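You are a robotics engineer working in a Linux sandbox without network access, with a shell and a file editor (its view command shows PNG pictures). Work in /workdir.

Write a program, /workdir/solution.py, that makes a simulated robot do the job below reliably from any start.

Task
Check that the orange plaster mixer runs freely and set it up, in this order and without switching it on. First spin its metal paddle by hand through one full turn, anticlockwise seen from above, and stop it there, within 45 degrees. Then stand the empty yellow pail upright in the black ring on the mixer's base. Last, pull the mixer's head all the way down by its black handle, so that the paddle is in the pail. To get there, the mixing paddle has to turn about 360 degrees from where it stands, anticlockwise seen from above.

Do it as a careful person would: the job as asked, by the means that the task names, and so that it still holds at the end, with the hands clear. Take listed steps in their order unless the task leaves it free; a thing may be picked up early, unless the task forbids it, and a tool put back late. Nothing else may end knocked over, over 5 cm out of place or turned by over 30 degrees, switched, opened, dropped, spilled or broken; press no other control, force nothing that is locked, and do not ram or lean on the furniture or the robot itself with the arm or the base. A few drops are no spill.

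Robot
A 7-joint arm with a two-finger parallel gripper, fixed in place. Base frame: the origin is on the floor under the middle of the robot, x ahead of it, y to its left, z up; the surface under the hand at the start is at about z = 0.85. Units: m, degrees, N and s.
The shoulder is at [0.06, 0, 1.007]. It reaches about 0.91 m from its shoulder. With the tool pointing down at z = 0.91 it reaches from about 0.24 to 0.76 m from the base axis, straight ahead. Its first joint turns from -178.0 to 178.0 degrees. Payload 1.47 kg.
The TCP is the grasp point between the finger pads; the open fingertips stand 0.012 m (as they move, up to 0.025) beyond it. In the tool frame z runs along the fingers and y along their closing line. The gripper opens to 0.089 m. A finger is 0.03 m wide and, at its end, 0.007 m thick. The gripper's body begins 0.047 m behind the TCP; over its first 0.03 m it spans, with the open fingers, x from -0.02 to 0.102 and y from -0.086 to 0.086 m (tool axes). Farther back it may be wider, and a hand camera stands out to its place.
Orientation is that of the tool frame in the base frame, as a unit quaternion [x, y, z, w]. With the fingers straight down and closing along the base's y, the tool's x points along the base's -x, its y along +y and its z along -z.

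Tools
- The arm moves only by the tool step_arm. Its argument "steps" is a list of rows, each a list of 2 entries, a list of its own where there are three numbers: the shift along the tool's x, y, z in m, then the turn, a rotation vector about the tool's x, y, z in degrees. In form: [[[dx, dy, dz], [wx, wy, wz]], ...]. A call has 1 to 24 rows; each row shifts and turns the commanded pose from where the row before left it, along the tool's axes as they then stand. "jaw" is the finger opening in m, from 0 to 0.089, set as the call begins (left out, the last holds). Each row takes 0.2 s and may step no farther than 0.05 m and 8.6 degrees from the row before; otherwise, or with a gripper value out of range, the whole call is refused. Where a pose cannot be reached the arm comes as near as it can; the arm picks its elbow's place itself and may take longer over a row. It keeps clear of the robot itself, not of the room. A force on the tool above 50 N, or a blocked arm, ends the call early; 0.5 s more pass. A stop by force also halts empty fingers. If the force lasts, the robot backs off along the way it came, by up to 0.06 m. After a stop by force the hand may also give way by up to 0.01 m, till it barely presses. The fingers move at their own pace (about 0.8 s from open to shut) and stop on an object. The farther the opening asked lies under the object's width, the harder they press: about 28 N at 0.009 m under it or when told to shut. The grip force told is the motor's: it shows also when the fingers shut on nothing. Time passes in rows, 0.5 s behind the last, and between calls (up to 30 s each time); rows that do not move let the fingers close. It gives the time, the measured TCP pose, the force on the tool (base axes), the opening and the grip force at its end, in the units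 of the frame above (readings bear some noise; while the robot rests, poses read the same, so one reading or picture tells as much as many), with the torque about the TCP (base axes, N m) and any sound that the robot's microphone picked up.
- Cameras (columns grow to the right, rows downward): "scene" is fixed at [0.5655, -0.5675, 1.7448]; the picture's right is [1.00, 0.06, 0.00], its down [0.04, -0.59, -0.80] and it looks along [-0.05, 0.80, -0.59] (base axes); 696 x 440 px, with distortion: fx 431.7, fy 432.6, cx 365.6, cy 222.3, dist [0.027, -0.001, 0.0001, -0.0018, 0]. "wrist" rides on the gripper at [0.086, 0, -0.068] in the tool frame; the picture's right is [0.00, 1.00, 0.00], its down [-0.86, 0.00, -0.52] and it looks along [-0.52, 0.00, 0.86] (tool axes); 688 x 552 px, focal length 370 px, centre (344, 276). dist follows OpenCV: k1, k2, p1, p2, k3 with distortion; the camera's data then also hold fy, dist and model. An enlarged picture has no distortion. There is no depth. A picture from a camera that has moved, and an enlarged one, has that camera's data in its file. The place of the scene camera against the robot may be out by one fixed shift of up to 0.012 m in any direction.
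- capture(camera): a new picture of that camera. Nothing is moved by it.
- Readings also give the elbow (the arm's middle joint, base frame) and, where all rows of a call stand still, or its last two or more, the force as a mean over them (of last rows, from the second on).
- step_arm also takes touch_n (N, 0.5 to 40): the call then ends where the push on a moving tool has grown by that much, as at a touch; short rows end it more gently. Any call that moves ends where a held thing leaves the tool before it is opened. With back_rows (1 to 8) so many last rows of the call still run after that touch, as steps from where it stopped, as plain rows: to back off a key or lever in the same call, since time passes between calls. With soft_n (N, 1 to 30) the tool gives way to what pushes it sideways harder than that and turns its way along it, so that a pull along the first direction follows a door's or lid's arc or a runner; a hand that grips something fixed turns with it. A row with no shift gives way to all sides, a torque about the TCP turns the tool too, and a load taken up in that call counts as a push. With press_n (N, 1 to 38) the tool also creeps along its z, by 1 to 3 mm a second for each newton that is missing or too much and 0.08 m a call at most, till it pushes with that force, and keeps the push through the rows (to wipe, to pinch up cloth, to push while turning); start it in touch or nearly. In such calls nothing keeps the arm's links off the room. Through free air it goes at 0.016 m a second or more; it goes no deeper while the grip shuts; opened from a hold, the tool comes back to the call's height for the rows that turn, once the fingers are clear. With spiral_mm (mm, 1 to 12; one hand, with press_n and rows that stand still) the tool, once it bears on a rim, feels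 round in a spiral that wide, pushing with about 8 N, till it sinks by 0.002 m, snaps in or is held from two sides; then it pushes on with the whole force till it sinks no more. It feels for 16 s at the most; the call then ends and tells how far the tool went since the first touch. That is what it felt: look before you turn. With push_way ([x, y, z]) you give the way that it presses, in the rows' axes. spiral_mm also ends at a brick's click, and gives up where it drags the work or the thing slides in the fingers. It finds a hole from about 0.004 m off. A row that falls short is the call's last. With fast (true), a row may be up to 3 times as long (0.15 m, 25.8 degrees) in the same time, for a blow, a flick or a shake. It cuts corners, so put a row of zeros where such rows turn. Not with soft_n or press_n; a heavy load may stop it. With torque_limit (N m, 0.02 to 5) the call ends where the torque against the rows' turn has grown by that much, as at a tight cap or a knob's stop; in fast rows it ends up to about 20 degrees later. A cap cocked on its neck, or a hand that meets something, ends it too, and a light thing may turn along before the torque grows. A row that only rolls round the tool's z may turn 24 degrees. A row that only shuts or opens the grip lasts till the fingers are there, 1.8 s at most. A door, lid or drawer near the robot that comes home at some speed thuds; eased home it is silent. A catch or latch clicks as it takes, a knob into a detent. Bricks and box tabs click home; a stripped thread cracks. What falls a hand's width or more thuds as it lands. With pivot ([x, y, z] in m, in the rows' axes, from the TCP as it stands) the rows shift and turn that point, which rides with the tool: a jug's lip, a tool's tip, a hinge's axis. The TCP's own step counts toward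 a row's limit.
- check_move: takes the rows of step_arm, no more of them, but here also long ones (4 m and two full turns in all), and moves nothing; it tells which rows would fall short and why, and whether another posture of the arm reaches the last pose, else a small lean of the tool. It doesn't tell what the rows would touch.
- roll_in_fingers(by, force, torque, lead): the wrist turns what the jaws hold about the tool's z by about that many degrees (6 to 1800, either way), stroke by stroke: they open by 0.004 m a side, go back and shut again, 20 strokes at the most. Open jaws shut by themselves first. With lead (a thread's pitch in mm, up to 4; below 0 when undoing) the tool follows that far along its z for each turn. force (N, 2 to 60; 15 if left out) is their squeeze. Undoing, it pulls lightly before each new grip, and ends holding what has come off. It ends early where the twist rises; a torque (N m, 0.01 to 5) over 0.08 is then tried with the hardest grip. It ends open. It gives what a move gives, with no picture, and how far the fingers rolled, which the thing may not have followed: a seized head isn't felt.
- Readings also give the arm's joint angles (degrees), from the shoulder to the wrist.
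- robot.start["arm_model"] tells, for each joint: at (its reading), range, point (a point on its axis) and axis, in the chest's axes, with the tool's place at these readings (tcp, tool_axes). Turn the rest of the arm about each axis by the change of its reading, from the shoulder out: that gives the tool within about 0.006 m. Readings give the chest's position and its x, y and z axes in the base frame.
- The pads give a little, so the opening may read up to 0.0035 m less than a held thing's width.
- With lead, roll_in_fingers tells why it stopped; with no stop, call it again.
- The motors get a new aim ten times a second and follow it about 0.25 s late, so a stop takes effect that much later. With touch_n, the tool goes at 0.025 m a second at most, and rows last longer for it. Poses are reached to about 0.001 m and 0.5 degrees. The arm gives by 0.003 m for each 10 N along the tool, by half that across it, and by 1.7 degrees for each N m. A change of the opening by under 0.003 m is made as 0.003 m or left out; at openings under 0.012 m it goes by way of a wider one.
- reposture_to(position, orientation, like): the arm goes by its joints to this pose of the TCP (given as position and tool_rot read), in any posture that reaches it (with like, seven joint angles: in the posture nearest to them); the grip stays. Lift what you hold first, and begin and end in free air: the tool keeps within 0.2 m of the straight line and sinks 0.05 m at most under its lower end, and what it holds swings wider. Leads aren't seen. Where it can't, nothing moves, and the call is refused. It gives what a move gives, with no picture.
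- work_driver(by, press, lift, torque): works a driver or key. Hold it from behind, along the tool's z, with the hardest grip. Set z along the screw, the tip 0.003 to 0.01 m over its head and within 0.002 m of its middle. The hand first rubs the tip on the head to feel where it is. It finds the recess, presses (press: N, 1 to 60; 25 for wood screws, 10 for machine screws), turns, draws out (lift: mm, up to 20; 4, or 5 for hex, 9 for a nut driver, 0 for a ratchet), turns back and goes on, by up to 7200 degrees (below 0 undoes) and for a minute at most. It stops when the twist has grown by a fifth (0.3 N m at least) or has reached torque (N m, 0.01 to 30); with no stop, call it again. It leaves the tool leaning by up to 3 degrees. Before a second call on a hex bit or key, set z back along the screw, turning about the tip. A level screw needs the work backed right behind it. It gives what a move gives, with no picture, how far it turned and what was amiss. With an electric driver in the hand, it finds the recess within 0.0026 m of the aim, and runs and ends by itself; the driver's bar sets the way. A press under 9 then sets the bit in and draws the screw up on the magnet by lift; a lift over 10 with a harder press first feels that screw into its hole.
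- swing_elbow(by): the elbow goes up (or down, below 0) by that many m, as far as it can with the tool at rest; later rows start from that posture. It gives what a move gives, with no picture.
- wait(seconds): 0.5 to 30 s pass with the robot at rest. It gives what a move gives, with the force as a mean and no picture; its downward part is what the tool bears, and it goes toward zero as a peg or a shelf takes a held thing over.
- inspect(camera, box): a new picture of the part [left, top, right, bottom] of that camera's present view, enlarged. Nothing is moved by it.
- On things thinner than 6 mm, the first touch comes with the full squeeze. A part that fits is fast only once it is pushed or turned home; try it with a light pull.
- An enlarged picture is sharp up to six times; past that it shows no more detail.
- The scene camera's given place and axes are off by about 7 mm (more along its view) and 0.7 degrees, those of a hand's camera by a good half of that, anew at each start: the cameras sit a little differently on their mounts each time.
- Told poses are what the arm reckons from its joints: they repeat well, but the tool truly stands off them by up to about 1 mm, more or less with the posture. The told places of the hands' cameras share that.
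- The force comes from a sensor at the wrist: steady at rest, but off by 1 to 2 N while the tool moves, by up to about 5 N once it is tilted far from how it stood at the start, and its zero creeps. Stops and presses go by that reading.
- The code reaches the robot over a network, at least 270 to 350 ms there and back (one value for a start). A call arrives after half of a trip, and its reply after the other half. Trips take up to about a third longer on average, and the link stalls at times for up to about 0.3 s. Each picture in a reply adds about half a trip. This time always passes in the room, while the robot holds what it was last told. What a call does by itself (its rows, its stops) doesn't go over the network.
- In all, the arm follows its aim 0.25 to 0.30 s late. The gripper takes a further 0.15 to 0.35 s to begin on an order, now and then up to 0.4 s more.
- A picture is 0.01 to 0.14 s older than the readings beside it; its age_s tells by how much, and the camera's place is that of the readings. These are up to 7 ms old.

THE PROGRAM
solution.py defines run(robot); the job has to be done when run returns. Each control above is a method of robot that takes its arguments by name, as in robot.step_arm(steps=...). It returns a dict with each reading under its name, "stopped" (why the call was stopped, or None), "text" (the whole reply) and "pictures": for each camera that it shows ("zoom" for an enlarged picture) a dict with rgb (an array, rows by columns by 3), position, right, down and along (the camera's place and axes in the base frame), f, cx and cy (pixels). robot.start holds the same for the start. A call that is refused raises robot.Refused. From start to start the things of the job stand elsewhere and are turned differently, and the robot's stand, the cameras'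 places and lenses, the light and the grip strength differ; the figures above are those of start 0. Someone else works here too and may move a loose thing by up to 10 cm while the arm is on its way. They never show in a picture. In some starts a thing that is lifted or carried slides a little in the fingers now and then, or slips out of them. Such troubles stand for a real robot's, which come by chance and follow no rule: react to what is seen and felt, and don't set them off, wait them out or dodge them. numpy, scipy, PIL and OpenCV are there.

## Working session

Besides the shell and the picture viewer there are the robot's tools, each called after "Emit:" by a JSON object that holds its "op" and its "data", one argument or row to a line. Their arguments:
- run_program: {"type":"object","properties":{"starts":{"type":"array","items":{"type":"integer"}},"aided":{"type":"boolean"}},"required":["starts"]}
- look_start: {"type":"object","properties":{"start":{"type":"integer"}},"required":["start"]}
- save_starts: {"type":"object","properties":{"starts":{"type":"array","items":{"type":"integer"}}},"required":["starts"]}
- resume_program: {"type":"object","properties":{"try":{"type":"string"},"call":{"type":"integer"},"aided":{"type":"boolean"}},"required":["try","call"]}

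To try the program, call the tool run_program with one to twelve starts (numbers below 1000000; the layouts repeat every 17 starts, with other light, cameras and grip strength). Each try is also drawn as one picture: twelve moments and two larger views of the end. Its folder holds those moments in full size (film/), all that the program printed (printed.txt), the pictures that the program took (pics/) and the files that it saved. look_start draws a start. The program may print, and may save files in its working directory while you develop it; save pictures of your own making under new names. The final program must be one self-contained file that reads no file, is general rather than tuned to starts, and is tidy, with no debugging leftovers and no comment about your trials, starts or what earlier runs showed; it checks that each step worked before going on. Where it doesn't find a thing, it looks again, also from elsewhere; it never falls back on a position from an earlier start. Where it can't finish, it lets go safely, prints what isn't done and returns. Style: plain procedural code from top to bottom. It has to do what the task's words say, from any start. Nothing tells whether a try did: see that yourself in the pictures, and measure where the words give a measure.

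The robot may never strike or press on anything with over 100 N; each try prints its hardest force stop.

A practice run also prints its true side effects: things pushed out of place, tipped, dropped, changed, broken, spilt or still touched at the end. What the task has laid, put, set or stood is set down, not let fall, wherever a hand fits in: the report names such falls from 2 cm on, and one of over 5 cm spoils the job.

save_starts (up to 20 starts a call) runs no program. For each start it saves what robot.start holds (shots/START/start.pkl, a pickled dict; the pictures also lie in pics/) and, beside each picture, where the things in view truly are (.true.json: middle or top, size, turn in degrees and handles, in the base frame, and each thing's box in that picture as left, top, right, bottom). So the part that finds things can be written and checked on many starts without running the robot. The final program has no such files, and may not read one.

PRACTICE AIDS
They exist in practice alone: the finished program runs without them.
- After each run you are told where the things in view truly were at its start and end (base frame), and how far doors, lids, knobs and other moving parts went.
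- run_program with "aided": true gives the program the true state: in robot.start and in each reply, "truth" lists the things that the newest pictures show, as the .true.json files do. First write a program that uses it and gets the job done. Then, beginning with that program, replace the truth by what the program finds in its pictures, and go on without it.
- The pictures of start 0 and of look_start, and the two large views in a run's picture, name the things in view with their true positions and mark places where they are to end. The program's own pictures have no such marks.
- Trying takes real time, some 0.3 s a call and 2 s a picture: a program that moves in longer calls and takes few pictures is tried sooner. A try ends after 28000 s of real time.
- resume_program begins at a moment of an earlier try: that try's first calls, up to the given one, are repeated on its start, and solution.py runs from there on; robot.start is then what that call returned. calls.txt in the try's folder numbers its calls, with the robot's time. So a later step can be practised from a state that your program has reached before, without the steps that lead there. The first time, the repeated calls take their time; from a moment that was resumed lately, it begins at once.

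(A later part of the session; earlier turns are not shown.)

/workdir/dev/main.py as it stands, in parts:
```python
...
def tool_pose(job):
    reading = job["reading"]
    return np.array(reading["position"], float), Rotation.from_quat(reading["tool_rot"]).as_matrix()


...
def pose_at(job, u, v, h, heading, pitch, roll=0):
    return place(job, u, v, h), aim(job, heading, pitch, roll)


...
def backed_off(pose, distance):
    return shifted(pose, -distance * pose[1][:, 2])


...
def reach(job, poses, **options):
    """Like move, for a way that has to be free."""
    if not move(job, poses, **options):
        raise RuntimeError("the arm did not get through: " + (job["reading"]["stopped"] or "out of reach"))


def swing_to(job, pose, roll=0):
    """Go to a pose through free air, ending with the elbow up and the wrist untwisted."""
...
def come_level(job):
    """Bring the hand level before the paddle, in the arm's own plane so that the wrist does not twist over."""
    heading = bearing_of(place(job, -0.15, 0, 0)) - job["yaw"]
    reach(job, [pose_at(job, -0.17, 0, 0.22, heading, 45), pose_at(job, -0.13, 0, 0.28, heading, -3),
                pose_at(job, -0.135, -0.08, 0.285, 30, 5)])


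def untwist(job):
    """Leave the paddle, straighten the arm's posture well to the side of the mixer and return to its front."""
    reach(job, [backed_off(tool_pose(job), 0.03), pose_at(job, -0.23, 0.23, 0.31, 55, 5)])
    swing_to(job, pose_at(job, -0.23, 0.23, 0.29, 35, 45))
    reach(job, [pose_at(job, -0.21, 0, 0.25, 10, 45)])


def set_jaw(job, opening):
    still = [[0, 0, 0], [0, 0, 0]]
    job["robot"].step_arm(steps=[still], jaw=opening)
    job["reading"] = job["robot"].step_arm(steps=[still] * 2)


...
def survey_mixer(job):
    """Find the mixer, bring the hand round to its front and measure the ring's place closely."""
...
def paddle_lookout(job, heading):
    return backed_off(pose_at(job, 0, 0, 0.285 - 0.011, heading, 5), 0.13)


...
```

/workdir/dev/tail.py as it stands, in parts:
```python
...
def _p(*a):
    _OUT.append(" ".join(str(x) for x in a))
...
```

```bash
cd /workdir && sed -n 420,1100p dev/main.py
```

```text
    """The foot of the upright pail whose outline best bounds something yellow, and the share that does."""
    yellow, spokes = yellowness(view), SPOKES[::3]
    steps = np.arange(-span, span, cell)
    feet = np.stack(np.meshgrid(around[0] + steps, around[1] + steps, heights), -1).reshape(-1, 1, 3)
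    eye = view["eye"] - feet
    wall_shows = (eye * spokes).sum(-1) > PAIL_FOOT + PAIL_SLOPE * eye[..., 2]
    edge = feet + np.where(wall_shows[..., None], PAIL_FOOT * spokes, PAIL_RIM * spokes + PAIL_HEIGHT * UP)
    inside, outside = (sample(yellow, project(view, edge + way * cell * spokes)) for way in (-1, 1))
    share = np.nan_to_num((inside - outside) / 0.3).clip(-1, 1).mean(1)
    return feet[share.argmax(), 0], share.max()


def pail_outline(view, state):
    """Points and tangents of the pail's outline and of its floor's edge, and which are in sight."""
    turn = Rotation.from_rotvec([state[3], state[4], 0]).as_matrix()
    eye = (view["eye"] - state[:3]) @ turn
    wall_shows = SPOKES @ eye > PAIL_RIM + PAIL_SLOPE * eye[2]
    outline = np.where(wall_shows[:, None], PAIL_FOOT * SPOKES - (PAIL_HEIGHT - 0.003) * UP, PAIL_RIM * SPOKES)
    shadow_inset = 3.5 * (eye[2] + PAIL_HEIGHT) / view["f"]
    floor = (PAIL_FLOOR - shadow_inset) * SPOKES - (PAIL_HEIGHT - 0.006) * UP
    at_rim = floor + (eye - floor) * floor[0, 2] / (floor[0, 2] - eye[2])
    in_sight = np.r_[np.ones(len(SPOKES), bool), np.linalg.norm(at_rim, axis=1) < PAIL_RIM - 0.006]
    return state[:3] + np.vstack([outline, floor]) @ turn.T, np.vstack([-TANGENTS, TANGENTS]) @ turn.T, in_sight


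def fit_pail(view, pail):
    """The pail that fits the picture best near a guess, or None if too little of it is borne out."""
    red, green, blue = colours(view, 1.0)
    yellow, light = 2 * green - red - blue, 100 * np.log(cv2.GaussianBlur(red + green, (0, 0), 1.0) + 10)
    count = len(SPOKES)
    spread = np.array([0.02, 0.02, 0.02, 0.15, 0.15])
    best, best_support = None, 0
    for tip in [np.zeros(3), *(0.1 * SPOKES[::20])]:
        guess = np.r_[pail[0] + PAIL_HEIGHT * pail[1], (np.cross(UP, pail[1]) + tip)[:2]]
        state = guess
        for span_mm in (10, 6, 4, 2.5, 2.5):
            points, tangents, in_sight = pail_outline(view, state)
            pixels, normals = project_edges(view, points, tangents)
            pixel_mm = 1000 * (points - view["eye"]) @ view["axes"][:, 2] / view["f"]
            outline_span, floor_span = (int(span_mm / max(np.median(part), 0.2)) + 1 for part in np.split(pixel_mm, 2))
            outline = snap(yellow, pixels[:count], normals[:count], outline_span, STEP_EDGE, 15)
            floor = snap(light, pixels[count:], normals[count:], floor_span, DARK_LINE, 6)
            pixels, found = np.vstack([outline[0], floor[0]]), np.r_[outline[1], floor[1]] & in_sight

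            def gaps_mm(probe):
                return (pixel_mm * ((project(view, pail_outline(view, probe)[0]) - pixels) * normals).sum(1))[found]

            state = least_squares(lambda probe: np.r_[gaps_mm(probe), 0.5 * (probe - guess) / spread], state,
                                  loss="cauchy", f_scale=0.3 * span_mm, x_scale=spread, ftol=1e-4).x
        found[found] = abs(gaps_mm(state)) < 1.2
        if min(found[:count].sum(), found[count:].sum()) >= 15 and found.sum() > best_support:
            axis = Rotation.from_rotvec([state[3], state[4], 0]).apply(UP)
            best, best_support = (state[:3] - PAIL_HEIGHT * axis, axis), found.sum()
    return best


def see_pail(job, around):
    """The pail as the wrist camera shows it near a place, or None."""
    view = look(job)
    foot, share = spot_pail(view, around, 0.15, 0.006, job["ring"][2] + np.arange(-BASE_HEIGHT, 0.011, 0.01))
    return fit_pail(view, (foot, UP)) if share > 0.25 else None


def inspect_pail(job, foot):
    """Look into the pail: from straight above, or at a slant where the paddle is in the way."""
    u, v, _ = on_mixer(job, foot)
    if np.hypot(u, v) > 0.2:
        lookout = pose_at(job, u - 0.04, v - 0.04, 0.23, 40, 58)
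    else:
        lookout = pose_at(job, min(u, 0) - 0.11, v, 0.205, 10, 42)
    reach(job, [lookout], jaw=0.06)
    return see_pail(job, foot)


def search_pail(job):
    """Find the pail with the scene camera, else with the wrist camera from several places."""
    for lookout in (None, (-0.2, 0.06, 0.25, 55, 40), (-0.21, 0, 0.25, 0, 45), (-0.2, -0.06, 0.25, -50, 40), None):
        if lookout:
            reach(job, [pose_at(job, *lookout)])
        view = look(job, "wrist" if lookout else "scene")
        foot, share = spot_pail(view, job["ring"], 0.6, 0.01, job["ring"][2] - np.array([BASE_HEIGHT, 0]))
        pail = inspect_pail(job, foot) if share > 0.55 else None
        if pail:
            return pail
    raise RuntimeError("the pail is not to be seen standing anywhere")


def rim_grip(job, pail):
    """The pose that pinches the pail's wall at the front left, with the hand slanted to pass under the paddle."""
    foot, axis = pail
    outward = np.cross(axis, about_z(job["yaw"] + 45)[:, 0])
    outward /= np.linalg.norm(outward)
    ahead = np.cross(outward, axis)
    wall = (axis + 0.09 * outward) / np.hypot(1, 0.09)
    cos, sin = np.cos(np.radians(55)), np.sin(np.radians(55))
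    z, x = cos * ahead - sin * wall, sin * ahead + cos * wall
    return foot + PAIL_HEIGHT * axis + 0.081 * outward - 0.017 * wall, np.column_stack([x, np.cross(z, x), z])


def held_pail(job, pail, before):
    """Where the pail sits in the hand now, given where it was at an earlier pose; None if it is gone."""
    if job["reading"]["gripper_force"] < 10:
        set_jaw(job, 0.0)
    if not holding(job):
        return None
    position, rotation = tool_pose(job)
    turn = rotation @ before[1].T
    return fit_pail(look(job), (position + turn @ (pail[0] - before[0]), turn @ pail[1]))


def grip_pail(job, pail):
    """Hover over the rim until the pail is seen where the hand aims, then pinch it."""
    for _ in range(4):
        reach(job, [shifted(rim_grip(job, pail), 0.055 * UP)])
        aimed_at, pail = pail[0], see_pail(job, pail[0])
        if pail is None:
            return None
        if np.linalg.norm(pail[0] - aimed_at) < 0.012:
            grip = rim_grip(job, pail)
            if not move(job, [shifted(grip, 0.04 * UP), grip], touch_n=5):
                return None
            set_jaw(job, 0.0)
            return held_pail(job, pail, tool_pose(job))
    return None


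def carry(job, pail, foot, **options):
    """Bring the held pail upright to a place and see how it sits then; None if the hold has failed."""
    before = tool_pose(job)
    right = Rotation.from_rotvec(np.cross(pail[1], UP)).as_matrix()
    goal = foot + right @ (before[0] - pail[0]), right @ before[1]
    proper = rim_grip(job, (foot, UP))
    if np.linalg.norm(goal[0] - proper[0]) > 0.015 or angle_between(goal[1], proper[1]) > 12:
        return None
    move(job, [goal], **{"step": 0.02, **options})
    return held_pail(job, pail, before)


def seated(job, pail, slack=0.0):
    u, v, h = on_mixer(job, pail[0])
    return np.hypot(u, v) < 0.007 and h < 0.004 + slack and lean(pail) < 2.8


def bring_to_ring(job, pail):
    """Carry the held pail low over the bench and lower it into the ring, trying beside if it catches."""
    u, v, _ = on_mixer(job, pail[0])
    way = [(u, v)] + ([(min(u, -0.07), 0.2)] if v > 0.2 else []) + [(0, 0)]
    for u, v in way:
        pail = pail and carry(job, pail, place(job, u, v, CARRY_H))
    for nudge in [np.zeros(3), *(0.003 * SPOKES[[0, 60, 20, 80, 40, 100]])]:
        pail = pail and carry(job, pail, job["ring"] + nudge + (RING_HEIGHT + 0.006) * UP)
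        pail = pail and carry(job, pail, job["ring"] + nudge - 0.008 * UP, step=0.004, touch_n=5)
        if pail is None:
            return False
        if seated(job, pail, 0.0025):
            return True
    return False


def place_pail(job):
    """Take the pail and stand it in the ring, afresh from wherever it stands if that went wrong."""
    untwist(job)
    pail = search_pail(job)
    for _ in range(8):
        held = grip_pail(job, pail)
        if held and bring_to_ring(job, held):
            set_jaw(job, 0.04)
        else:
            let_go(job)
        position, rotation = tool_pose(job)
        reach(job, [(np.r_[position[:2], max(position[2], job["ring"][2] + 0.19)], rotation)])
        pail = inspect_pail(job, position + about_z(job["yaw"]) @ (0.057, -0.057, 0)) or search_pail(job)
        if seated(job, pail):
            print("The pail stands in the ring.")
            return
    raise RuntimeError("the pail would not go into the ring")


# ---------------------------------------------------------------- the head

def handle_height(job, near):
    """The height at which the wrist camera shows the handle's black bar, or None."""
    view = look(job)
    light = np.log(colours(view, 1.5).sum(0) + 30)
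    heights = near + np.arange(-0.04, 0.04, 0.001)
    bars = np.array([[place(job, HANDLE_U, v, h) for v in np.linspace(-0.03, 0.03, 9)] for h in heights])
    across = np.cross(about_z(job["yaw"])[:, 1], bars - view["eye"])
    across /= np.linalg.norm(across, axis=-1, keepdims=True)
    shades = [sample(light, project(view, bars + offset * across)) for offset in (-0.015, -0.007, 0.007, 0.015)]
    contrast = np.nan_to_num(shades[0] - shades[1] - shades[2] + shades[3]).mean(1)
    if contrast.max() < 0.4:
        return None
    return np.median(heights[contrast > 0.7 * contrast.max()])


def lower_head(job):
    """Grip the handle, pull it down to its stop, let go and see that it stays there."""
    def on_handle(h):
        return pose_at(job, HANDLE_U, 0, h, 0, 38, 90)

    reach(job, [pose_at(job, -0.23, 0, 0.27, 0, 45)], jaw=0.055)
    swing_to(job, pose_at(job, -0.25, 0, 0.46, 0, 38, 90), 90)
    height = HANDLE_TOP
    for _ in range(3):
        for distance in (0.09, 0.11, 0.07):
            reach(job, [backed_off(on_handle(height), distance)])
            seen = handle_height(job, height)
            if seen is not None:
                break
        else:
            raise RuntimeError("the handle is not to be seen")
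        if height < HANDLE_BOTTOM + 0.006 and seen < HANDLE_BOTTOM + 0.005:
            print("The head is all the way down.")
            return
        if move(job, [backed_off(on_handle(seen), 0.05), on_handle(seen)], touch_n=8):
            set_jaw(job, 0.0)
        if holding(job):
            move(job, [on_handle(min(seen, HANDLE_BOTTOM + 0.02))], step=0.012)
            for push in (12, 20, 30):
                move(job, [on_handle(HANDLE_BOTTOM - 0.02)], step=0.004, touch_n=push)
                if on_mixer(job, tool_pose(job)[0])[2] < HANDLE_BOTTOM + 0.006:
                    break
        set_jaw(job, 0.055)
        height = on_mixer(job, tool_pose(job)[0])[2]
    raise RuntimeError("the head does not go all the way down")


def run(robot):
    job = {"robot": robot, "reading": robot.start, "mount": np.zeros(6)}
    to_do = ["spinning the paddle", "standing the pail in the ring", "pulling the head down"]
    try:
        survey_mixer(job)
        for step in (spin_paddle, place_pail, lower_head):
            step(job)
            to_do.pop(0)
    except (RuntimeError, robot.Refused) as reason:
        let_go(job)
        move(job, [backed_off(tool_pose(job), 0.08)], touch_n=8)
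        print(f"Not done: {', '.join(to_do)} ({reason}).")
```

```bash
cd /workdir && ls runs | tail -60 && cat dev/tail.py && cat dev/refuse.py && cat dev/force.py
```

```text
014_start2
014_start5
014_start8
014_start9
015_start10
015_start14
015_start15
015_start2
015_start5
015_start8
015_start9
016_start19
016_start22
016_start25
016_start26
016_start31
016_start32
017_start17
017_start18
017_start20
017_start25
017_start26
017_start27
017_start28
017_start32
018_start204
018_start205
018_start206
018_start207
018_start208
018_start209
018_start210
018_start211
018_start212
019_start213
019_start214
019_start215
019_start216
019_start217
019_start218
019_start219
019_start220
020_start10229
020_start11345
020_start12461
020_start1301
020_start13577
020_start2417
020_start3533
020_start4649
020_start5765
020_start6881
020_start7997
020_start9113
021_start25
021_start27
021_start32
022_start25
022_start27
022_start32


# ---- development logging
import pickle as _pickle, sys as _sys
_run, _look, _move, _swing, _jaw = run, look, move, swing_to, set_jaw
_LOG = []
_OUT = []
def _p(*a):
    _OUT.append(" ".join(str(x) for x in a))
def _caller():
    f = _sys._getframe(2); names = []
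    while f and len(names) < 4:
        if f.f_code.co_name not in ("reach", "run"): names.append(f.f_code.co_name)
        f = f.f_back
    return "<".join(names[:2])
def look(job, camera="wrist"):
    r = job["robot"].capture(camera=camera)
    view = mounted(r["pictures"][camera], job["mount"] if camera == "wrist" else np.zeros(6))
    _LOG.append(dict(label=_caller(), pic=r["pictures"][camera], r=job["reading"], truth=r.get("truth"), ring=job.get("ring"), yaw=job.get("yaw"), mount=job["mount"]))
    job["truth"] = r.get("truth"); _G["job"] = job
    return view
_G = {}
def _t(name):
    return next((t for t in (_G["job"].get("truth") or []) if t["name"] == name), None)
def _state(job, what, ok):
    r = job["reading"]
    _p("  ", what, r["time_s"], ok, np.round(on_mixer(job, tool_pose(job)[0]), 4), np.round(r["joint angles"]).astype(int).tolist(), r["force"], r["opening"], r["gripper_force"], r["stopped"] or "", [l for l in r["text"].split("\n") if "reach" in l or "sound" in l] or "")
def move(job, poses, step=0.04, **o):
    ok = _move(job, poses, step, **o); _state(job, "move " + _caller(), ok); return ok
def swing_to(job, pose, *a):
    _swing(job, pose, *a); _state(job, "swing", "")
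def set_jaw(job, opening):
    _jaw(job, opening); _state(job, "jaw", opening)
_fit, _wing, _handle, _cal, _spot = fit_pail, wing_angle, handle_height, calibrate, spot_pail
def fit_pail(view, pail):
    out = _fit(view, pail); t = _t("mixing pail"); _LOG[-1]["guess"] = pail; _LOG[-1]["pail"] = out
    if out: _p("PAIL", _LOG[-1]["label"], np.round(on_mixer(_G["job"], out[0]) * 1e3, 1), "lean %.1f" % lean(out), t and ("err", np.round((out[0] + 0.075 * out[1] - t["centre"]) * 1e3, 1), t["tilt"]))
    else: _p("PAIL none", _LOG[-1]["label"], t and (t["centre"], t["tilt"]))
    return out
def spot_pail(*a):
    out = _spot(*a); _p("SPOT", np.round(on_mixer(_G["job"], out[0]), 3), round(out[1], 2)); return out
def wing_angle(job):
    w = _wing(job); t = _t("mixing paddle"); _p("WING", w, t and (t["now"] + 90) % 180); return w
def handle_height(job, near):
    h = _handle(job, near); _p("HANDLE", h); return h
def calibrate(job, views):
    _cal(job, views); t = _t("mixer base"); _p("CAL", job["ring"].round(4), job["yaw"], t and ((job["ring"] - t["top"]) * 1e3).round(1), (job["mount"] * 1e3).round(1))
def run(robot):
    _LOG.append(dict(label="start", pic=robot.start["pictures"]["wrist"], scene=robot.start["pictures"]["scene"], truth=robot.start.get("truth")))
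    try:
        _run(robot)
    finally:
        _pickle.dump(_LOG, open("log.pkl", "wb")); open("trace.txt", "w").write("\n".join(_OUT) + "\n")

# ---- development only: have every swing refused
_run2 = run
class _NoSwing:
    def __init__(self, robot): self._r = robot
    def __getattr__(self, name): return getattr(self._r, name)
    def reposture_to(self, **k): raise self._r.Refused("forced")
def run(robot):
    _run2(_NoSwing(robot))

# ---- development only: force the fallback branches
_sm, _sp, _pw = spot_mixer, spot_pail, push_wing
_N = {"m": 0, "p": 0, "w": 0}
def spot_mixer(view):
    _N["m"] += 1
    ring, yaw, lead = _sm(view)
    _p("MIXER", _N["m"], ring.round(3), yaw, round(lead, 2))
    return ring, yaw, lead if _N["m"] > 4 else 0.0
def spot_pail(*a):
    _N["p"] += 1
    foot, share = _sp(*a)
    return foot, share if _N["p"] > 1 else 0.0
def push_wing(job, wing, end):
    _N["w"] += 1
    if _N["w"] != 2: _pw(job, wing, end)
```

```bash
cd /workdir && d=$(ls -d runs/*start219) && ls $d && cut -c1-220 $d/calls.txt | sed -n 1,90p
```

```text
calls.txt
film
film.png
pics
printed.txt
solution.py
1 1.2 s step_arm
2 5.6 s reposture_to
3 5.9 s capture
4 8.7 s step_arm
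5 9.0 s capture
6 12.1 s step_arm
7 12.3 s capture
8 17.1 s step_arm
9 17.4 s capture
10 20.2 s step_arm
11 21.4 s step_arm
12 23.2 s step_arm
13 23.5 s capture
14 24.9 s step_arm
15 30.5 s step_arm
16 31.7 s step_arm
17 33.7 s step_arm
18 34.0 s capture
19 35.8 s step_arm
20 43.1 s step_arm
21 44.5 s step_arm
22 45.8 s step_arm
23 46.1 s capture
24 47.5 s step_arm
25 53.2 s step_arm
26 55.2 s step_arm
27 57.2 s step_arm
28 57.6 s capture
29 59.4 s step_arm
30 66.8 s step_arm
31 68.8 s step_arm
32 69.8 s step_arm
33 70.2 s capture
34 71.9 s step_arm
35 75.8 s step_arm
36 77.7 s step_arm
37 78.7 s step_arm
38 79.0 s capture
39 81.9 s step_arm
40 85.8 s step_arm
41 87.8 s step_arm
42 88.1 s capture
43 91.2 s step_arm
44 91.5 s capture
45 94.2 s step_arm
46 94.4 s capture
47 98.7 s step_arm
48 101.5 s step_arm
49 102.7 s step_arm
50 103.0 s capture
51 104.9 s step_arm
52 105.2 s capture
53 107.9 s step_arm
54 108.2 s capture
55 113.1 s step_arm
56 113.4 s capture
57 114.8 s step_arm
58 115.1 s capture
59 117.8 s step_arm
60 118.1 s capture
61 120.2 s step_arm
62 121.4 s step_arm
63 122.7 s step_arm
64 124.7 s step_arm
65 125.0 s capture
66 127.2 s step_arm
67 129.6 s reposture_to
68 131.2 s step_arm
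69 131.5 s capture
70 136.1 s step_arm
71 138.3 s step_arm
72 139.6 s step_arm
73 144.2 s step_arm
74 147.4 s step_arm
75 149.0 s step_arm
76 150.2 s step_arm
77 151.8 s step_arm
78 152.1 s capture
```

```bash
cd /workdir && cat > dev/refusals.py <<'EOF'

# ---- development only: log refused swings
_run3 = run
class _LogSwing:
    def __init__(self, robot): self._r = robot
    def __getattr__(self, name): return getattr(self._r, name)
    def reposture_to(self, **k):
        try:
            return self._r.reposture_to(**k)
        except self._r.Refused as e:
            _p("REFUSED", e, k); print("REFUSED", e, k)
            raise
def run(robot):
    _run3(_LogSwing(robot))
EOF
cat dev/main.py dev/tail.py dev/refusals.py > solution.py; cat runs/022_start27/trace.txt | cut -c1-200 | head -80
```

```text
MIXER 1 [ 0.664 -0.007  0.87 ] 2.0 0.43
MIXER 2 [ 0.667 -0.004  0.87 ] 0.5 0.42
   move search_mixer<survey_mixer 1.4 True [-0.3839  0.0206  0.3592] [74, -52, -25, 103, -24, 124, -136] [0.0, -0.1, -0.2] 0.0888 0.1  
MIXER 3 [ 0.664 -0.004  0.87 ] 0.0 0.4
MIXER 4 [ 0.664 -0.007  0.87 ] 2.0 0.42
   move search_mixer<survey_mixer 4.5 True [-0.4495  0.1847  0.3603] [92, -40, -19, 102, -14, 115, -149] [0.2, -0.3, 0.1] 0.0888 0.0  
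MIXER 5 [0.67  0.002 0.87 ] 1.0 0.02
MIXER 6 [ 0.664 -0.007  0.87 ] 2.0 0.43
   move survey_mixer<<module> 6.6 True [-0.4425  0.2027  0.3598] [92, -40, -20, 102, -14, 115, -149] [-0.1, 0.0, -0.1] 0.0888 0.0  
   move swing_to<swing_to 11.4 True [-0.4429  0.2028  0.3607] [43, -35, 3, 103, 2, 112, -25] [0.0, -0.1, -0.2] 0.0888 0.1  
   move swing_to<swing_to 14.4 True [-0.2106 -0.0009  0.2489] [12, -50, -13, 151, -15, 34, 6] [0.2, -0.1, 0.0] 0.0888 0.0  
   swing 14.4  [-0.2106 -0.0009  0.2489] [12, -50, -13, 151, -15, 34, 6] [0.2, -0.1, 0.0] 0.0888 0.0  
MIXER 7 [0.661 0.002 0.87 ] 0.5 0.53
   move survey_mixer<<module> 16.7 True [-0.1191  0.0709  0.1797] [-25, -25, 39, 138, -36, 30, 72] [0.2, -0.6, -0.2] 0.0888 0.1  
   move survey_mixer<<module> 19.9 True [-0.0954  0.0291  0.1702] [60, -23, -60, 127, 8, 40, -53] [0.0, -0.3, 0.0] 0.0888 0.0  
   move come_level<survey_mixer 24.5 True [-0.1349 -0.0802  0.2845] [-29, 4, -14, 128, -82, -74, 48] [0.5, -0.1, 0.0] 0.0888 0.1  
CAL [ 0.6696 -0.      0.87  ] 0.5 [-0.4 -0.   0. ] [ 2.8 -3.9 -4.  -2.5  2.5 -0.1]
   jaw 28.9 0.0 [-0.1431 -0.0782  0.2847] [-29, 4, -14, 128, -82, -74, 48] [0.3, 0.0, 0.1] 0.0 22.3  
   move wing_angle<wing_angle 29.9 True [-0.1189 -0.0526  0.2856] [-25, 0, -10, 134, -72, -66, 44] [0.4, 0.1, -0.2] 0.0 22.6  
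WING 89.0 90.0
   move push_wing<push_wing 31.6 True [-0.1036 -0.0398  0.2922] [-22, -6, -7, 139, -61, -56, 39] [0.4, 0.0, 0.1] 0.0 22.6  
   move push_wing<push_wing 37.1 True [ 0.0116 -0.0341  0.2901] [-22, 20, -4, 104, -72, -58, 53] [0.2, 0.0, 0.0] 0.0 22.5  
   move push_wing<push_wing 38.4 True [-0.0416 -0.0616  0.2962] [-26, 14, -7, 112, -75, -64, 53] [0.6, 0.1, 0.0] 0.0 23.0  
   move wing_angle<wing_angle 39.5 True [-0.1185 -0.0533  0.2846] [-27, 0, -9, 134, -73, -66, 44] [0.1, 0.5, -0.1] 0.0 23.0  
WING 157.0 157.0
   move wing_angle<wing_angle 41.0 True [-0.1178 -0.0528  0.2864] [-27, -1, -9, 134, -73, -65, 44] [0.2, 0.1, 0.1] 0.0 22.7  
WING 158.0 157.0
   move untwist<spin_paddle 44.1 True [-0.2302  0.2304  0.3101] [-13, -17, 9, 145, -72, -64, 50] [0.4, 0.6, 0.1] 0.0 22.5  
   move swing_to<swing_to 46.5 True [-0.23    0.2299  0.3104] [-15, -17, 11, 144, -72, -65, 0] [0.4, 0.6, -0.4] 0.0 22.6  
   move swing_to<swing_to 49.5 True [-0.2302  0.2296  0.2901] [-45, -27, 45, 107, -131, -58, 133] [0.1, 0.2, -0.3] 0.0 22.5  
   swing 49.5  [-0.2302  0.2296  0.2901] [-45, -27, 45, 107, -131, -58, 133] [0.1, 0.2, -0.3] 0.0 22.5  
   move untwist<spin_paddle 51.6 True [-0.2092 -0.      0.2491] [-52, -26, 24, 122, -132, -52, 122] [-0.4, -0.7, -0.5] 0.0 22.2  
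   move come_level<spin_paddle 55.4 True [-0.1345 -0.0796  0.2854] [-65, 6, 24, 126, -83, -71, 48] [0.0, -0.2, 0.1] 0.0 22.6  
   move push_wing<push_wing 56.8 True [-0.1045  0.034   0.2912] [-58, -21, 41, 149, -39, -52, 40] [0.4, -0.6, -0.6] 0.0 22.7  
   move push_wing<push_wing 63.5 True [-0.0399 -0.0368  0.2924] [-63, 5, 40, 128, -58, -50, 37] [0.5, -0.1, 0.0] 0.0 22.9  
   move push_wing<push_wing 64.7 True [-0.0977 -0.0543  0.2975] [-67, -4, 34, 135, -64, -60, 44] [0.2, 0.2, -0.3] 0.0 22.8  
   move wing_angle<wing_angle 65.7 True [-0.1175 -0.0532  0.2854] [-68, 0, 32, 134, -72, -65, 44] [0.6, -0.1, -0.1] 0.0 22.7  
WING 72.0 73.30000000000001
   move push_wing<push_wing 67.5 True [-0.1039 -0.0295  0.2914] [-69, -11, 40, 141, -56, -59, 42] [0.3, -0.1, 0.0] 0.0 23.2  
   move push_wing<push_wing 73.2 True [ 0.0109 -0.0335  0.2914] [-62, 25, 45, 106, -80, -44, 46] [0.5, 0.0, 0.2] 0.0 22.6  
   move push_wing<push_wing 74.4 True [-0.0418 -0.0609  0.2974] [-70, 17, 43, 113, -81, -53, 49] [0.4, -0.2, 0.2] 0.0 23.1  
   move wing_angle<wing_angle 75.8 True [-0.1185 -0.0533  0.2853] [-76, 0, 40, 134, -72, -66, 44] [0.1, 0.0, 0.0] 0.0 22.6  
WING 154.0 155.89999999999998
   move push_wing<push_wing 77.7 True [-0.1046  0.0353  0.2909] [-69, -26, 49, 148, -42, -55, 47] [0.5, 0.3, -0.2] 0.0 22.7  
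   move push_wing<push_wing 84.4 True [-0.042  -0.0352  0.2929] [-79, 6, 57, 130, -56, -49, 34] [0.5, 0.0, 0.1] 0.0 22.2  
   move push_wing<push_wing 85.6 True [-0.0998 -0.0529  0.2981] [-85, -7, 51, 136, -62, -62, 45] [0.3, -0.3, 0.1] 0.0 23.3  
   move wing_angle<wing_angle 86.6 True [-0.1181 -0.0531  0.2855] [-85, -1, 49, 134, -72, -66, 45] [0.3, 0.1, 0.2] 0.0 22.9  
WING 70.0 71.60000000000002
   move push_wing<push_wing 88.3 True [-0.1048 -0.0282  0.2915] [-85, -15, 54, 141, -56, -63, 46] [0.2, 0.0, 0.3] 0.0 22.7  
   move push_wing<push_wing 92.3 True [-0.0293 -0.0431  0.2917] [-83, 14, 62, 125, -62, -44, 33] [0.3, 0.2, 0.0] 0.0 22.8  
   move push_wing<push_wing 93.7 True [-0.0859 -0.0623  0.2973] [-93, 1, 60, 130, -68, -58, 45] [0.5, 0.1, 0.2] 0.0 22.8  
   move wing_angle<wing_angle 94.7 True [-0.1183 -0.0525  0.2844] [-94, -2, 57, 134, -71, -66, 44] [0.4, 0.1, -0.6] 0.0 22.3  
WING 89.0 90.80000000000001
   move untwist<place_pail 98.6 True [-0.2314  0.228   0.3114] [-59, -26, 48, 143, -67, -81, 58] [0.3, 0.5, 0.1] 0.0 22.8  
   move swing_to<swing_to 101.7 True [-0.2316  0.2293  0.3112] [-58, -26, 48, 142, -68, -81, 0] [0.4, 0.6, 0.4] 0.0 23.3  
   move swing_to<swing_to 104.5 True [-0.2301  0.2292  0.2904] [-68, -42, 50, 111, -110, -74, 120] [0.0, 0.3, 0.5] 0.0 22.9  
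   swing 104.5  [-0.2301  0.2292  0.2904] [-68, -42, 50, 111, -110, -74, 120] [0.0, 0.3, 0.5] 0.0 22.9  
   move untwist<place_pail 106.5 True [-0.2098  0.0003  0.2495] [-80, -36, 39, 124, -116, -65, 109] [-0.2, 0.2, -0.2] 0.0 22.7  
SPOT [-0.158  0.251 -0.02 ] 0.92
   move search_pail<place_pail 109.3 True [-0.1993  0.06    0.2509] [-71, -4, 47, 111, -123, -71, 81] [0.3, 0.2, 0.1] 0.0 22.2  
SPOT [-0.138  0.261 -0.02 ] 1.0
   move inspect_pail<search_pail 112.6 True [-0.1786  0.2206  0.2287] [-91, -22, 89, 94, -134, -65, 130] [-0.1, 0.1, 0.2] 0.0605 0.1  
SPOT [-0.138  0.267 -0.02 ] 0.98
PAIL see_pail<inspect_pail [-141.   267.9  -19.7] lean 0.1 ('err', array([ 0.4, -0.4,  0.3]), 0)
   move grip_pail<place_pail 115.1 True [-0.1971  0.3241  0.1677] [-78, -27, 91, 101, -130, -51, 131] [-0.1, 0.3, 0.0] 0.0605 0.0  
SPOT [-0.141  0.274 -0.02 ] 0.62
PAIL see_pail<grip_pail [-141.3  268.2  -19.7] lean 0.1 ('err', array([ 0. , -0. ,  0.3]), 0)
   move grip_pail<place_pail 119.5 True [-0.197   0.3247  0.1138] [-80, -26, 96, 109, -126, -42, 124] [0.1, -0.1, 0.0] 0.0605 0.1  
   jaw 122.8 0.0 [-0.1972  0.3248  0.1137] [-80, -25, 96, 109, -126, -42, 124] [-0.1, 0.1, 0.0] 0.0055 27.4  
PAIL held_pail<grip_pail [-142.7  271.9  -17.5] lean 0.1 ('err', array([-1.5, -0.5,  2.5]), 0)
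   move carry<bring_to_ring 124.9 True [-0.1973  0.3258  0.1545] [-79, -26, 93, 103, -130, -48, 130] [-0.1, 0.2, -1.3] 0.0048 26.6  
PAIL held_pail<carry [-144.   276.8   20.3] lean 1.9 ('err', array([-1.7,  0. ,  2.3]), 2)
   move carry<bring_to_ring 127.4 True [-0.1965  0.253   0.155 ] [-71, -19, 81, 110, -136, -46, 124] [0.4, 0.4, -1.4] 0.0048 26.6  
PAIL held_pail<carry [-143.4  198.4   23.4] lean 0.4 ('err', array([-1.8, -0.5,  2.4]), 0)
   move carry<bring_to_ring 131.5 True [-0.0528  0.0543  0.1539] [-146, -35, 116, 85, -115, -69, 92] [0.2, 0.4, -1.9] 0.0048 26.0  
PAIL held_pail<carry [ 1.3  1.6 19.3] lean 0.6 ('err', array([-0.6, -0.1,  0.3]), 0)
   move carry<bring_to_ring 133.3 True [-0.0545  0.0538  0.1517] [-145, -34, 116, 86, -115, -68, 91] [-0.2, 0.0, -1.3] 0.0048 26.5  
PAIL held_pail<carry [ 0.  -0.2 18. ] lean 0.2 ('err', array([-0.1, -0.2, -0. ]), 0)
   move carry<bring_to_ring 136.2 False [-0.0553  0.0546  0.1341] [-144, -34, 116, 90, -114, -66, 88] [-0.1, 0.1, -0.2] 0.0048 26.1 stopped in row 7: the force on the tool changed by as much as was as
PAIL held_pail<carry [-1.2  0.1  1.7] lean 0.3 ('err', array([-0.4,  0.3,  0.7]), 1)
```

Emit:
{"op": "run_program", "data": {
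  "starts": [219]
}}

```text
start 219: the program ran to its end; ended at 150 s after 78 calls; force stops 0; side effects: none; picture: runs/023_start219/film.png
truly, at the start (base frame, m): mixing paddle middle [0.474, 0.544, 1.192], turned to 0.0 degrees (shut 0.0, open 360.0); mixing pail middle [0.127, 0.647, 0.925], turned 73.0 degrees; mixer base top [0.474, 0.544, 0.87], turned -45.0 degrees; mixer head middle [0.488, 0.558, 1.38], slid to 0.24 (shut 0.0, open 0.24)
truly, at the end (base frame, m): mixing paddle middle [0.474, 0.544, 0.952], turned to 359.6 degrees (shut 0.0, open 360.0); mixing pail middle [0.474, 0.545, 0.945], turned 78.0 degrees; mixer head middle [0.488, 0.558, 1.14], slid to 0.0 (shut 0.0, open 0.24); mixer switch middle [0.467, 0.389, 0.881], turned to -0.0 degrees (shut 0.0, open 50.0)
truly, parts that move: mixing paddle turns from 0 (shut) to 360 (open) degrees: 0 at the start, 0 to 359.6 on the way, 359.6 at the end; mixer head slides from 0 (shut) to 240 (open) mm: 240 at the start, 0 to 240 on the way, 0 at the end; mixer switch turns from 0 (shut) to 50 (open) degrees: -0 at the start, -0 to -0 on the way, -0 at the end; kitchen scale tare button slides from 0 (shut) to 2 (open) mm: -0 at the start, -0 to -0 on the way, -0 at the end
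The paddle has turned 361 degrees.
The pail stands in the ring.
The head is all the way down.
```

```bash
cd /workdir && cat runs/023_start219/printed.txt; cut -c1-200 runs/023_start219/trace.txt | grep -n -i -B3 -A4 "swing\|REFUSED"; sed -n 36,45p runs/023_start219/calls.txt
```

```text
The paddle has turned 361 degrees.
The pail stands in the ring.
The head is all the way down.
1-   move survey_mixer<<module> 1.1 True [-0.4917 -0.2967  0.3593] [52, -38, -26, 100, -18, 115, -157] [0.0, 0.0, -0.1] 0.0888 0.0  
2:   swing 5.5  [-2.105e-01  1.000e-04  2.504e-01] [43, -32, 15, 140, -4, 27, 17] [0.4, -0.4, 0.3] 0.0888 0.1  
3-   move survey_mixer<<module> 8.6 True [-0.1204  0.0716  0.1788] [-4, 6, 79, 115, -62, 53, 93] [0.2, -0.1, -0.1] 0.0888 0.1  
4-   move survey_mixer<<module> 12.6 True [-0.0947  0.0286  0.1705] [52, 3, -1, 113, 33, 41, -60] [0.4, -0.1, 0.4] 0.0888 0.1  
5-   move come_level<survey_mixer 17.0 True [-0.1352 -0.08    0.2857] [61, 7, -42, 127, -67, -66, 46] [0.7, 0.0, -0.1] 0.0888 0.0  
6-CAL [0.4729 0.5449 0.8702] 45.5 None [-2.8 -3.8 -2.2 -1.2  2.7  5.2]
--
33-   move wing_angle<wing_angle 76.5 True [-0.1185 -0.0524  0.2854] [36, 2, -7, 132, -55, -53, 37] [0.3, -0.1, -0.1] 0.0 22.6  
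34-WING 89.0 None
35-   move untwist<place_pail 80.5 True [-0.2298  0.2281  0.3091] [49, -2, 10, 131, -59, -52, 42] [0.6, 0.0, -0.2] 0.0 22.7  
36:   swing 83.2  [-0.2296  0.2293  0.2897] [79, -16, 2, 122, 0, 29, 0] [0.4, -0.4, -0.3] 0.0 22.1  
37-   move untwist<place_pail 86.0 True [-0.2097  0.0014  0.2498] [61, -30, -4, 140, -6, 24, 5] [0.7, 0.0, 0.0] 0.0 23.3  
38-SPOT [-0.174  0.32  -0.02 ] 1.0
39-   move inspect_pail<search_pail 89.7 True [-0.2144  0.2783  0.2298] [76, -1, 8, 109, 2, 40, -3] [0.7, -0.3, 0.0] 0.0596 0.1  
40-SPOT [-0.17   0.315 -0.02 ] 1.0
--
61-SPOT [-0.003 -0.002  0.   ] 1.0
62-PAIL see_pail<inspect_pail [0.8 0.1 0.6] lean 0.2 None
63-   move lower_head<<module> 123.2 True [-0.2297 -0.0005  0.2708] [46, -35, 11, 139, -4, 31, 15] [0.4, -0.1, 0.2] 0.0549 0.0  
64:   swing 126.0  [-2.493e-01 -4.000e-04  4.604e-01] [52, -34, 6, 112, -9, 51, 106] [0.2, 0.0, -0.1] 0.0549 0.0  
65-   move lower_head<<module> 128.2 True [-0.1834  0.0007  0.5305] [50, -16, 8, 86, -9, 59, 103] [0.5, 0.4, -0.4] 0.0549 0.0  
66-HANDLE 0.47400000000000003
67-   move lower_head<<module> 133.3 True [-1.113e-01 -3.000e-04  4.736e-01] [48, -8, 8, 89, -10, 49, 104] [0.4, -0.4, 0.0] 0.0549 0.1  
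68-   jaw 136.3 0.0 [-1.102e-01 -1.000e-04  4.752e-01] [48, -8, 8, 89, -10, 48, 104] [2.6, 2.1, 2.2] 0.0196 27.9  
36 75.4 s step_arm
37 76.5 s step_arm
38 76.8 s capture
39 80.5 s step_arm
40 83.2 s reposture_to
41 86.0 s step_arm
42 86.3 s capture
43 89.7 s step_arm
44 90.0 s capture
45 92.0 s step_arm
```

```bash
cd /workdir && python - <<'EOF'
import re
s = open('dev/main.py').read()
old = s[s.index("def untwist(job):"):s.index("def set_jaw(job, opening):")]
new = '''def untwist(job):
    """Leave the paddle, straighten the arm's posture well to the side of the mixer and return to its front."""
    for back, side in ((0.23, 0.23), (0.21, 0.26), (0.26, 0.2)):
        reach(job, [backed_off(tool_pose(job), 0.03), pose_at(job, -back, side, 0.31, 55, 5)])
        swing_to(job, pose_at(job, -back, side, 0.29, 35, 45))
        if job["reading"]["joint angles"][5] > 0:
            break
    reach(job, [pose_at(job, -0.21, 0, 0.25, 10, 45)])


'''
open('dev/main.py','w').write(s.replace(old,new))
EOF
cat > dev/cycle.py <<'EOF'

# ---- development only: repeat the untwist many times, refusing some swings
class _Some:
    def __init__(self, robot): self._r = robot; self.skip = 0
    def __getattr__(self, name): return getattr(self._r, name)
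    def reposture_to(self, **k):
        if self.skip:
            self.skip -= 1
            raise self._r.Refused("forced")
        try:
            return self._r.reposture_to(**k)
        except self._r.Refused as e:
            _p("REFUSED", e, k); print("REFUSED", e)
            raise
def _run(robot):
    robot = _Some(robot)
    job = {"robot": robot, "reading": robot.start, "mount": np.zeros(6)}
    survey_mixer(job)
    set_jaw(job, 0.0)
    for skip in (0, 1, 2, 1, 0, 0):
        reach(job, [paddle_lookout(job, 24)])
        robot.skip = skip
        before = np.round(job["reading"]["joint angles"]).astype(int).tolist()
        try:
            untwist(job)
        except RuntimeError as e:
            print("ERR", e); return
        robot.skip = 0
        print(skip, before, np.round(job["reading"]["joint angles"]).astype(int).tolist())
        come_level(job)
EOF
cat dev/main.py dev/tail.py dev/cycle.py > solution.py
```

```text
(no output)
```

Emit:
{"op": "run_program", "data": {
  "starts": [219,27,25,32,18,20],
  "aided": true
}}

```text
start 219: the program ran to its end; ended at 110 s after 44 calls; force stops 0; side effects: none; picture: runs/024_start219/film.png
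truly, at the start (base frame, m): mixing paddle middle [0.474, 0.544, 1.192], turned to 0.0 degrees (shut 0.0, open 360.0); mixing pail middle [0.127, 0.647, 0.925], turned 73.0 degrees; mixer base top [0.474, 0.544, 0.87], turned -45.0 degrees; mixer head middle [0.488, 0.558, 1.38], slid to 0.24 (shut 0.0, open 0.24)
truly, at the end (base frame, m): mixing paddle middle [0.474, 0.544, 1.192], turned to 0.0 degrees (shut 0.0, open 360.0); mixing pail middle [0.127, 0.647, 0.925], turned 73.0 degrees; mixer base top [0.474, 0.544, 0.87], turned -45.0 degrees; mixer head middle [0.488, 0.558, 1.38], slid to 0.24 (shut 0.0, open 0.24)
truly, parts that move: mixing paddle turns from 0 (shut) to 360 (open) degrees: 0 at the start, 0 to 0 on the way, 0 at the end; mixer head slides from 0 (shut) to 240 (open) mm: 240 at the start, 240 to 240 on the way, 240 at the end; mixer switch turns from 0 (shut) to 50 (open) degrees: -0 at the start, -0 to -0 on the way, -0 at the end
0 [61, 3, -34, 131, -56, -55, 38] [61, -30, -4, 140, -7, 24, 6]
1 [29, 3, -1, 131, -56, -53, 37] [106, -41, -41, 136, -53, 38, 38]
2 [130, -54, -75, 119, -161, 3, 110] [120, -51, -48, 135, -65, 49, 45]
1 [132, -58, -76, 120, -151, 4, 95] [119, -49, -48, 135, -64, 47, 45]
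0 [132, -59, -76, 121, -149, 5, 92] [61, -30, -5, 140, -6, 25, 4]
0 [29, 2, -1, 131, -56, -53, 37] [63, -30, -6, 140, -8, 25, 6]

start 27: the program ran to its end; ended at 130 s after 55 calls; force stops 0; side effects: none; picture: runs/024_start27/film.png
truly, at the start (base frame, m): mixing paddle middle [0.67, 0.0, 1.192], turned to 0.0 degrees (shut 0.0, open 360.0); mixing pail middle [0.526, 0.267, 0.925], turned -24.0 degrees; mixer base top [0.67, 0.0, 0.87], turned -90.0 degrees; mixer head middle [0.69, 0.0, 1.38], slid to 0.24 (shut 0.0, open 0.24); mixer switch middle [0.555, -0.105, 0.881], turned to -0.0 degrees (shut 0.0, open 50.0)
truly, at the end (base frame, m): mixing paddle middle [0.67, 0.0, 1.192], turned to 0.0 degrees (shut 0.0, open 360.0); mixing pail middle [0.526, 0.267, 0.925], turned -24.0 degrees; mixer base top [0.67, 0.0, 0.87], turned -90.0 degrees; mixer head middle [0.69, 0.0, 1.38], slid to 0.24 (shut 0.0, open 0.24); mixer switch middle [0.555, -0.105, 0.881], turned to -0.0 degrees (shut 0.0, open 50.0)
truly, parts that move: mixing paddle turns from 0 (shut) to 360 (open) degrees: 0 at the start, 0 to 0 on the way, 0 at the end; mixer head slides from 0 (shut) to 240 (open) mm: 240 at the start, 240 to 240 on the way, 240 at the end; mixer switch turns from 0 (shut) to 50 (open) degrees: -0 at the start, -0 to -0 on the way, -0 at the end
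REFUSED it found no way there; nothing moved
0 [-30, 0, -6, 133, -73, -66, 45] [7, -47, -8, 150, 4, 33, -14]
1 [-5, 0, -31, 134, -73, -65, 44] [8, -47, -10, 150, 3, 32, -14]
2 [-6, 0, -30, 133, -73, -65, 44] [10, -47, -12, 150, 0, 33, -12]
1 [-11, -1, -25, 134, -72, -65, 44] [8, -48, -10, 150, 2, 33, -14]
0 [-9, 0, -27, 134, -73, -65, 44] [7, -47, -9, 150, 4, 33, -15]
0 [-5, 0, -31, 134, -73, -65, 44] [6, -47, -8, 150, 4, 33, -14]

start 25: the program ran to its end; ended at 123 s after 51 calls; force stops 0; side effects: none; picture: runs/024_start25/film.png
truly, at the start (base frame, m): mixing paddle middle [0.62, 0.1, 1.192], turned to 0.0 degrees (shut 0.0, open 360.0); mixing pail middle [0.55, 0.401, 0.925], turned 176.0 degrees; mixer base top [0.62, 0.1, 0.87], turned -90.0 degrees; mixer head middle [0.64, 0.1, 1.38], slid to 0.24 (shut 0.0, open 0.24); mixer switch middle [0.505, -0.005, 0.881], turned to -0.0 degrees (shut 0.0, open 50.0)
truly, at the end (base frame, m): mixing paddle middle [0.62, 0.1, 1.192], turned to 0.0 degrees (shut 0.0, open 360.0); mixing pail middle [0.55, 0.401, 0.925], turned 176.0 degrees; mixer base top [0.62, 0.1, 0.87], turned -90.0 degrees; mixer head middle [0.64, 0.1, 1.38], slid to 0.24 (shut 0.0, open 0.24); mixer switch middle [0.505, -0.005, 0.881], turned to -0.0 degrees (shut 0.0, open 50.0)
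truly, parts that move: mixing paddle turns from 0 (shut) to 360 (open) degrees: 0 at the start, 0 to 0 on the way, 0 at the end; mixer head slides from 0 (shut) to 240 (open) mm: 240 at the start, 240 to 240 on the way, 240 at the end; mixer switch turns from 0 (shut) to 50 (open) degrees: -0 at the start, -0 to -0 on the way, -0 at the end; kitchen scale tare button slides from 0 (shut) to 2 (open) mm: -0 at the start, -0 to -0 on the way, -0 at the end
0 [-1, -20, -20, 154, -62, -52, 34] [22, -56, -3, 154, -14, 38, 16]
1 [-8, -20, -14, 154, -62, -53, 36] [21, -56, -3, 154, -12, 38, 14]
2 [-3, -20, -18, 154, -60, -52, 34] [27, -57, -8, 154, -21, 39, 21]
1 [-16, -19, -7, 153, -62, -56, 38] [47, -61, -20, 152, -44, 48, 38]
0 [60, -61, -58, 141, -151, 2, 103] [22, -56, -4, 154, -14, 38, 15]
0 [-6, -20, -16, 154, -62, -53, 36] [22, -56, -4, 154, -14, 38, 16]

start 32: the program ran to its end; ended at 122 s after 49 calls; force stops 0; side effects: none; picture: runs/024_start32/film.png
truly, at the start (base frame, m): mixing paddle middle [0.474, 0.544, 1.192], turned to 0.0 degrees (shut 0.0, open 360.0); mixing pail middle [0.127, 0.647, 0.925], turned 73.0 degrees; mixer base top [0.474, 0.544, 0.87], turned -45.0 degrees; mixer head middle [0.488, 0.558, 1.38], slid to 0.24 (shut 0.0, open 0.24)
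truly, at the end (base frame, m): mixing paddle middle [0.474, 0.544, 1.192], turned to 0.0 degrees (shut 0.0, open 360.0); mixing pail middle [0.127, 0.647, 0.925], turned 73.0 degrees; mixer base top [0.474, 0.544, 0.87], turned -45.0 degrees; mixer head middle [0.488, 0.558, 1.38], slid to 0.24 (shut 0.0, open 0.24)
truly, parts that move: mixing paddle turns from 0 (shut) to 360 (open) degrees: 0 at the start, 0 to 0 on the way, 0 at the end; mixer head slides from 0 (shut) to 240 (open) mm: 240 at the start, 240 to 240 on the way, 240 at the end; mixer switch turns from 0 (shut) to 50 (open) degrees: -0 at the start, -0 to -0 on the way, -0 at the end; kitchen scale tare button slides from 0 (shut) to 2 (open) mm: -0 at the start, -0 to -0 on the way, -0 at the end
0 [64, 2, -37, 132, -55, -54, 37] [61, -30, -5, 140, -8, 25, 6]
1 [28, 2, 1, 132, -54, -53, 36] [62, -30, -6, 140, -8, 25, 7]
2 [26, 2, 2, 132, -55, -53, 36] [106, -40, -40, 136, -52, 39, 39]
1 [130, -53, -75, 119, -163, 3, 112] [121, -51, -48, 134, -66, 50, 46]
0 [131, -58, -76, 121, -150, 6, 94] [61, -30, -4, 140, -7, 24, 6]
0 [27, 2, 1, 132, -54, -53, 36] [60, -30, -4, 140, -6, 24, 6]

start 18: the program ran to its end; ended at 127 s after 53 calls; force stops 0; side effects: none; picture: runs/024_start18/film.png
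truly, at the start (base frame, m): mixing paddle middle [0.67, 0.05, 1.192], turned to 0.0 degrees (shut 0.0, open 360.0); mixing pail middle [0.599, 0.326, 0.925], turned -98.0 degrees; mixer base top [0.67, 0.05, 0.87], turned -90.0 degrees; mixer head middle [0.69, 0.05, 1.38], slid to 0.24 (shut 0.0, open 0.24); mixer switch middle [0.555, -0.055, 0.881], turned to -0.0 degrees (shut 0.0, open 50.0)
truly, at the end (base frame, m): mixing paddle middle [0.67, 0.05, 1.192], turned to 0.0 degrees (shut 0.0, open 360.0); mixing pail middle [0.599, 0.326, 0.925], turned -98.0 degrees; mixer base top [0.67, 0.05, 0.87], turned -90.0 degrees; mixer head middle [0.69, 0.05, 1.38], slid to 0.24 (shut 0.0, open 0.24); mixer switch middle [0.555, -0.055, 0.881], turned to -0.0 degrees (shut 0.0, open 50.0)
truly, parts that move: mixing paddle turns from 0 (shut) to 360 (open) degrees: 0 at the start, 0 to 0 on the way, 0 at the end; mixer head slides from 0 (shut) to 240 (open) mm: 240 at the start, 240 to 240 on the way, 240 at the end; mixer switch turns from 0 (shut) to 50 (open) degrees: -0 at the start, -0 to -0 on the way, -0 at the end; kitchen scale tare button slides from 0 (shut) to 2 (open) mm: -0 at the start, -0 to -0 on the way, -0 at the end
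0 [-30, -5, 2, 139, -67, -61, 42] [27, -48, -18, 149, -23, 34, 12]
1 [-37, -6, 9, 140, -66, -61, 41] [16, -47, -9, 150, -7, 31, 1]
2 [-12, -6, -16, 140, -67, -59, 41] [16, -47, -9, 150, -7, 31, 1]
1 [-13, -6, -14, 140, -66, -60, 40] [15, -47, -8, 150, -7, 32, 1]
0 [-11, -6, -17, 140, -66, -59, 40] [26, -48, -18, 149, -22, 34, 12]
0 [-34, -5, 5, 139, -66, -61, 42] [27, -49, -18, 150, -22, 34, 12]

start 20: the program ran to its end; ended at 111 s after 44 calls; force stops 0; side effects: none; picture: runs/024_start20/film.png
truly, at the start (base frame, m): mixing paddle middle [0.403, 0.474, 1.192], turned to 0.0 degrees (shut 0.0, open 360.0); mixing pail middle [0.084, 0.466, 0.925], turned -17.0 degrees; mixer base top [0.403, 0.474, 0.87], turned -45.0 degrees; mixer head middle [0.417, 0.488, 1.38], slid to 0.24 (shut 0.0, open 0.24)
truly, at the end (base frame, m): mixing paddle middle [0.403, 0.474, 1.192], turned to 0.0 degrees (shut 0.0, open 360.0); mixing pail middle [0.084, 0.466, 0.925], turned -17.0 degrees; mixer base top [0.403, 0.474, 0.87], turned -45.0 degrees; mixer head middle [0.417, 0.488, 1.38], slid to 0.24 (shut 0.0, open 0.24); mixer switch middle [0.396, 0.318, 0.881], turned to -0.0 degrees (shut 0.0, open 50.0)
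truly, parts that move: mixing paddle turns from 0 (shut) to 360 (open) degrees: 0 at the start, 0 to 0 on the way, 0 at the end; mixer head slides from 0 (shut) to 240 (open) mm: 240 at the start, 240 to 240 on the way, 240 at the end; mixer switch turns from 0 (shut) to 50 (open) degrees: -0 at the start, -0 to -0 on the way, -0 at the end
0 [46, -18, -21, 152, -59, -51, 33] [64, -52, -2, 152, -12, 36, 14]
1 [38, -17, -14, 151, -60, -53, 36] [92, -57, -22, 150, -45, 46, 38]
2 [108, -60, -61, 139, -148, 4, 99] [105, -61, -28, 148, -55, 55, 46]
1 [108, -60, -61, 139, -150, 4, 101] [105, -61, -28, 148, -55, 55, 46]
0 [108, -60, -61, 139, -149, 4, 101] [65, -52, -3, 153, -13, 36, 15]
0 [38, -17, -14, 151, -61, -53, 36] [64, -52, -2, 153, -12, 35, 14]
```

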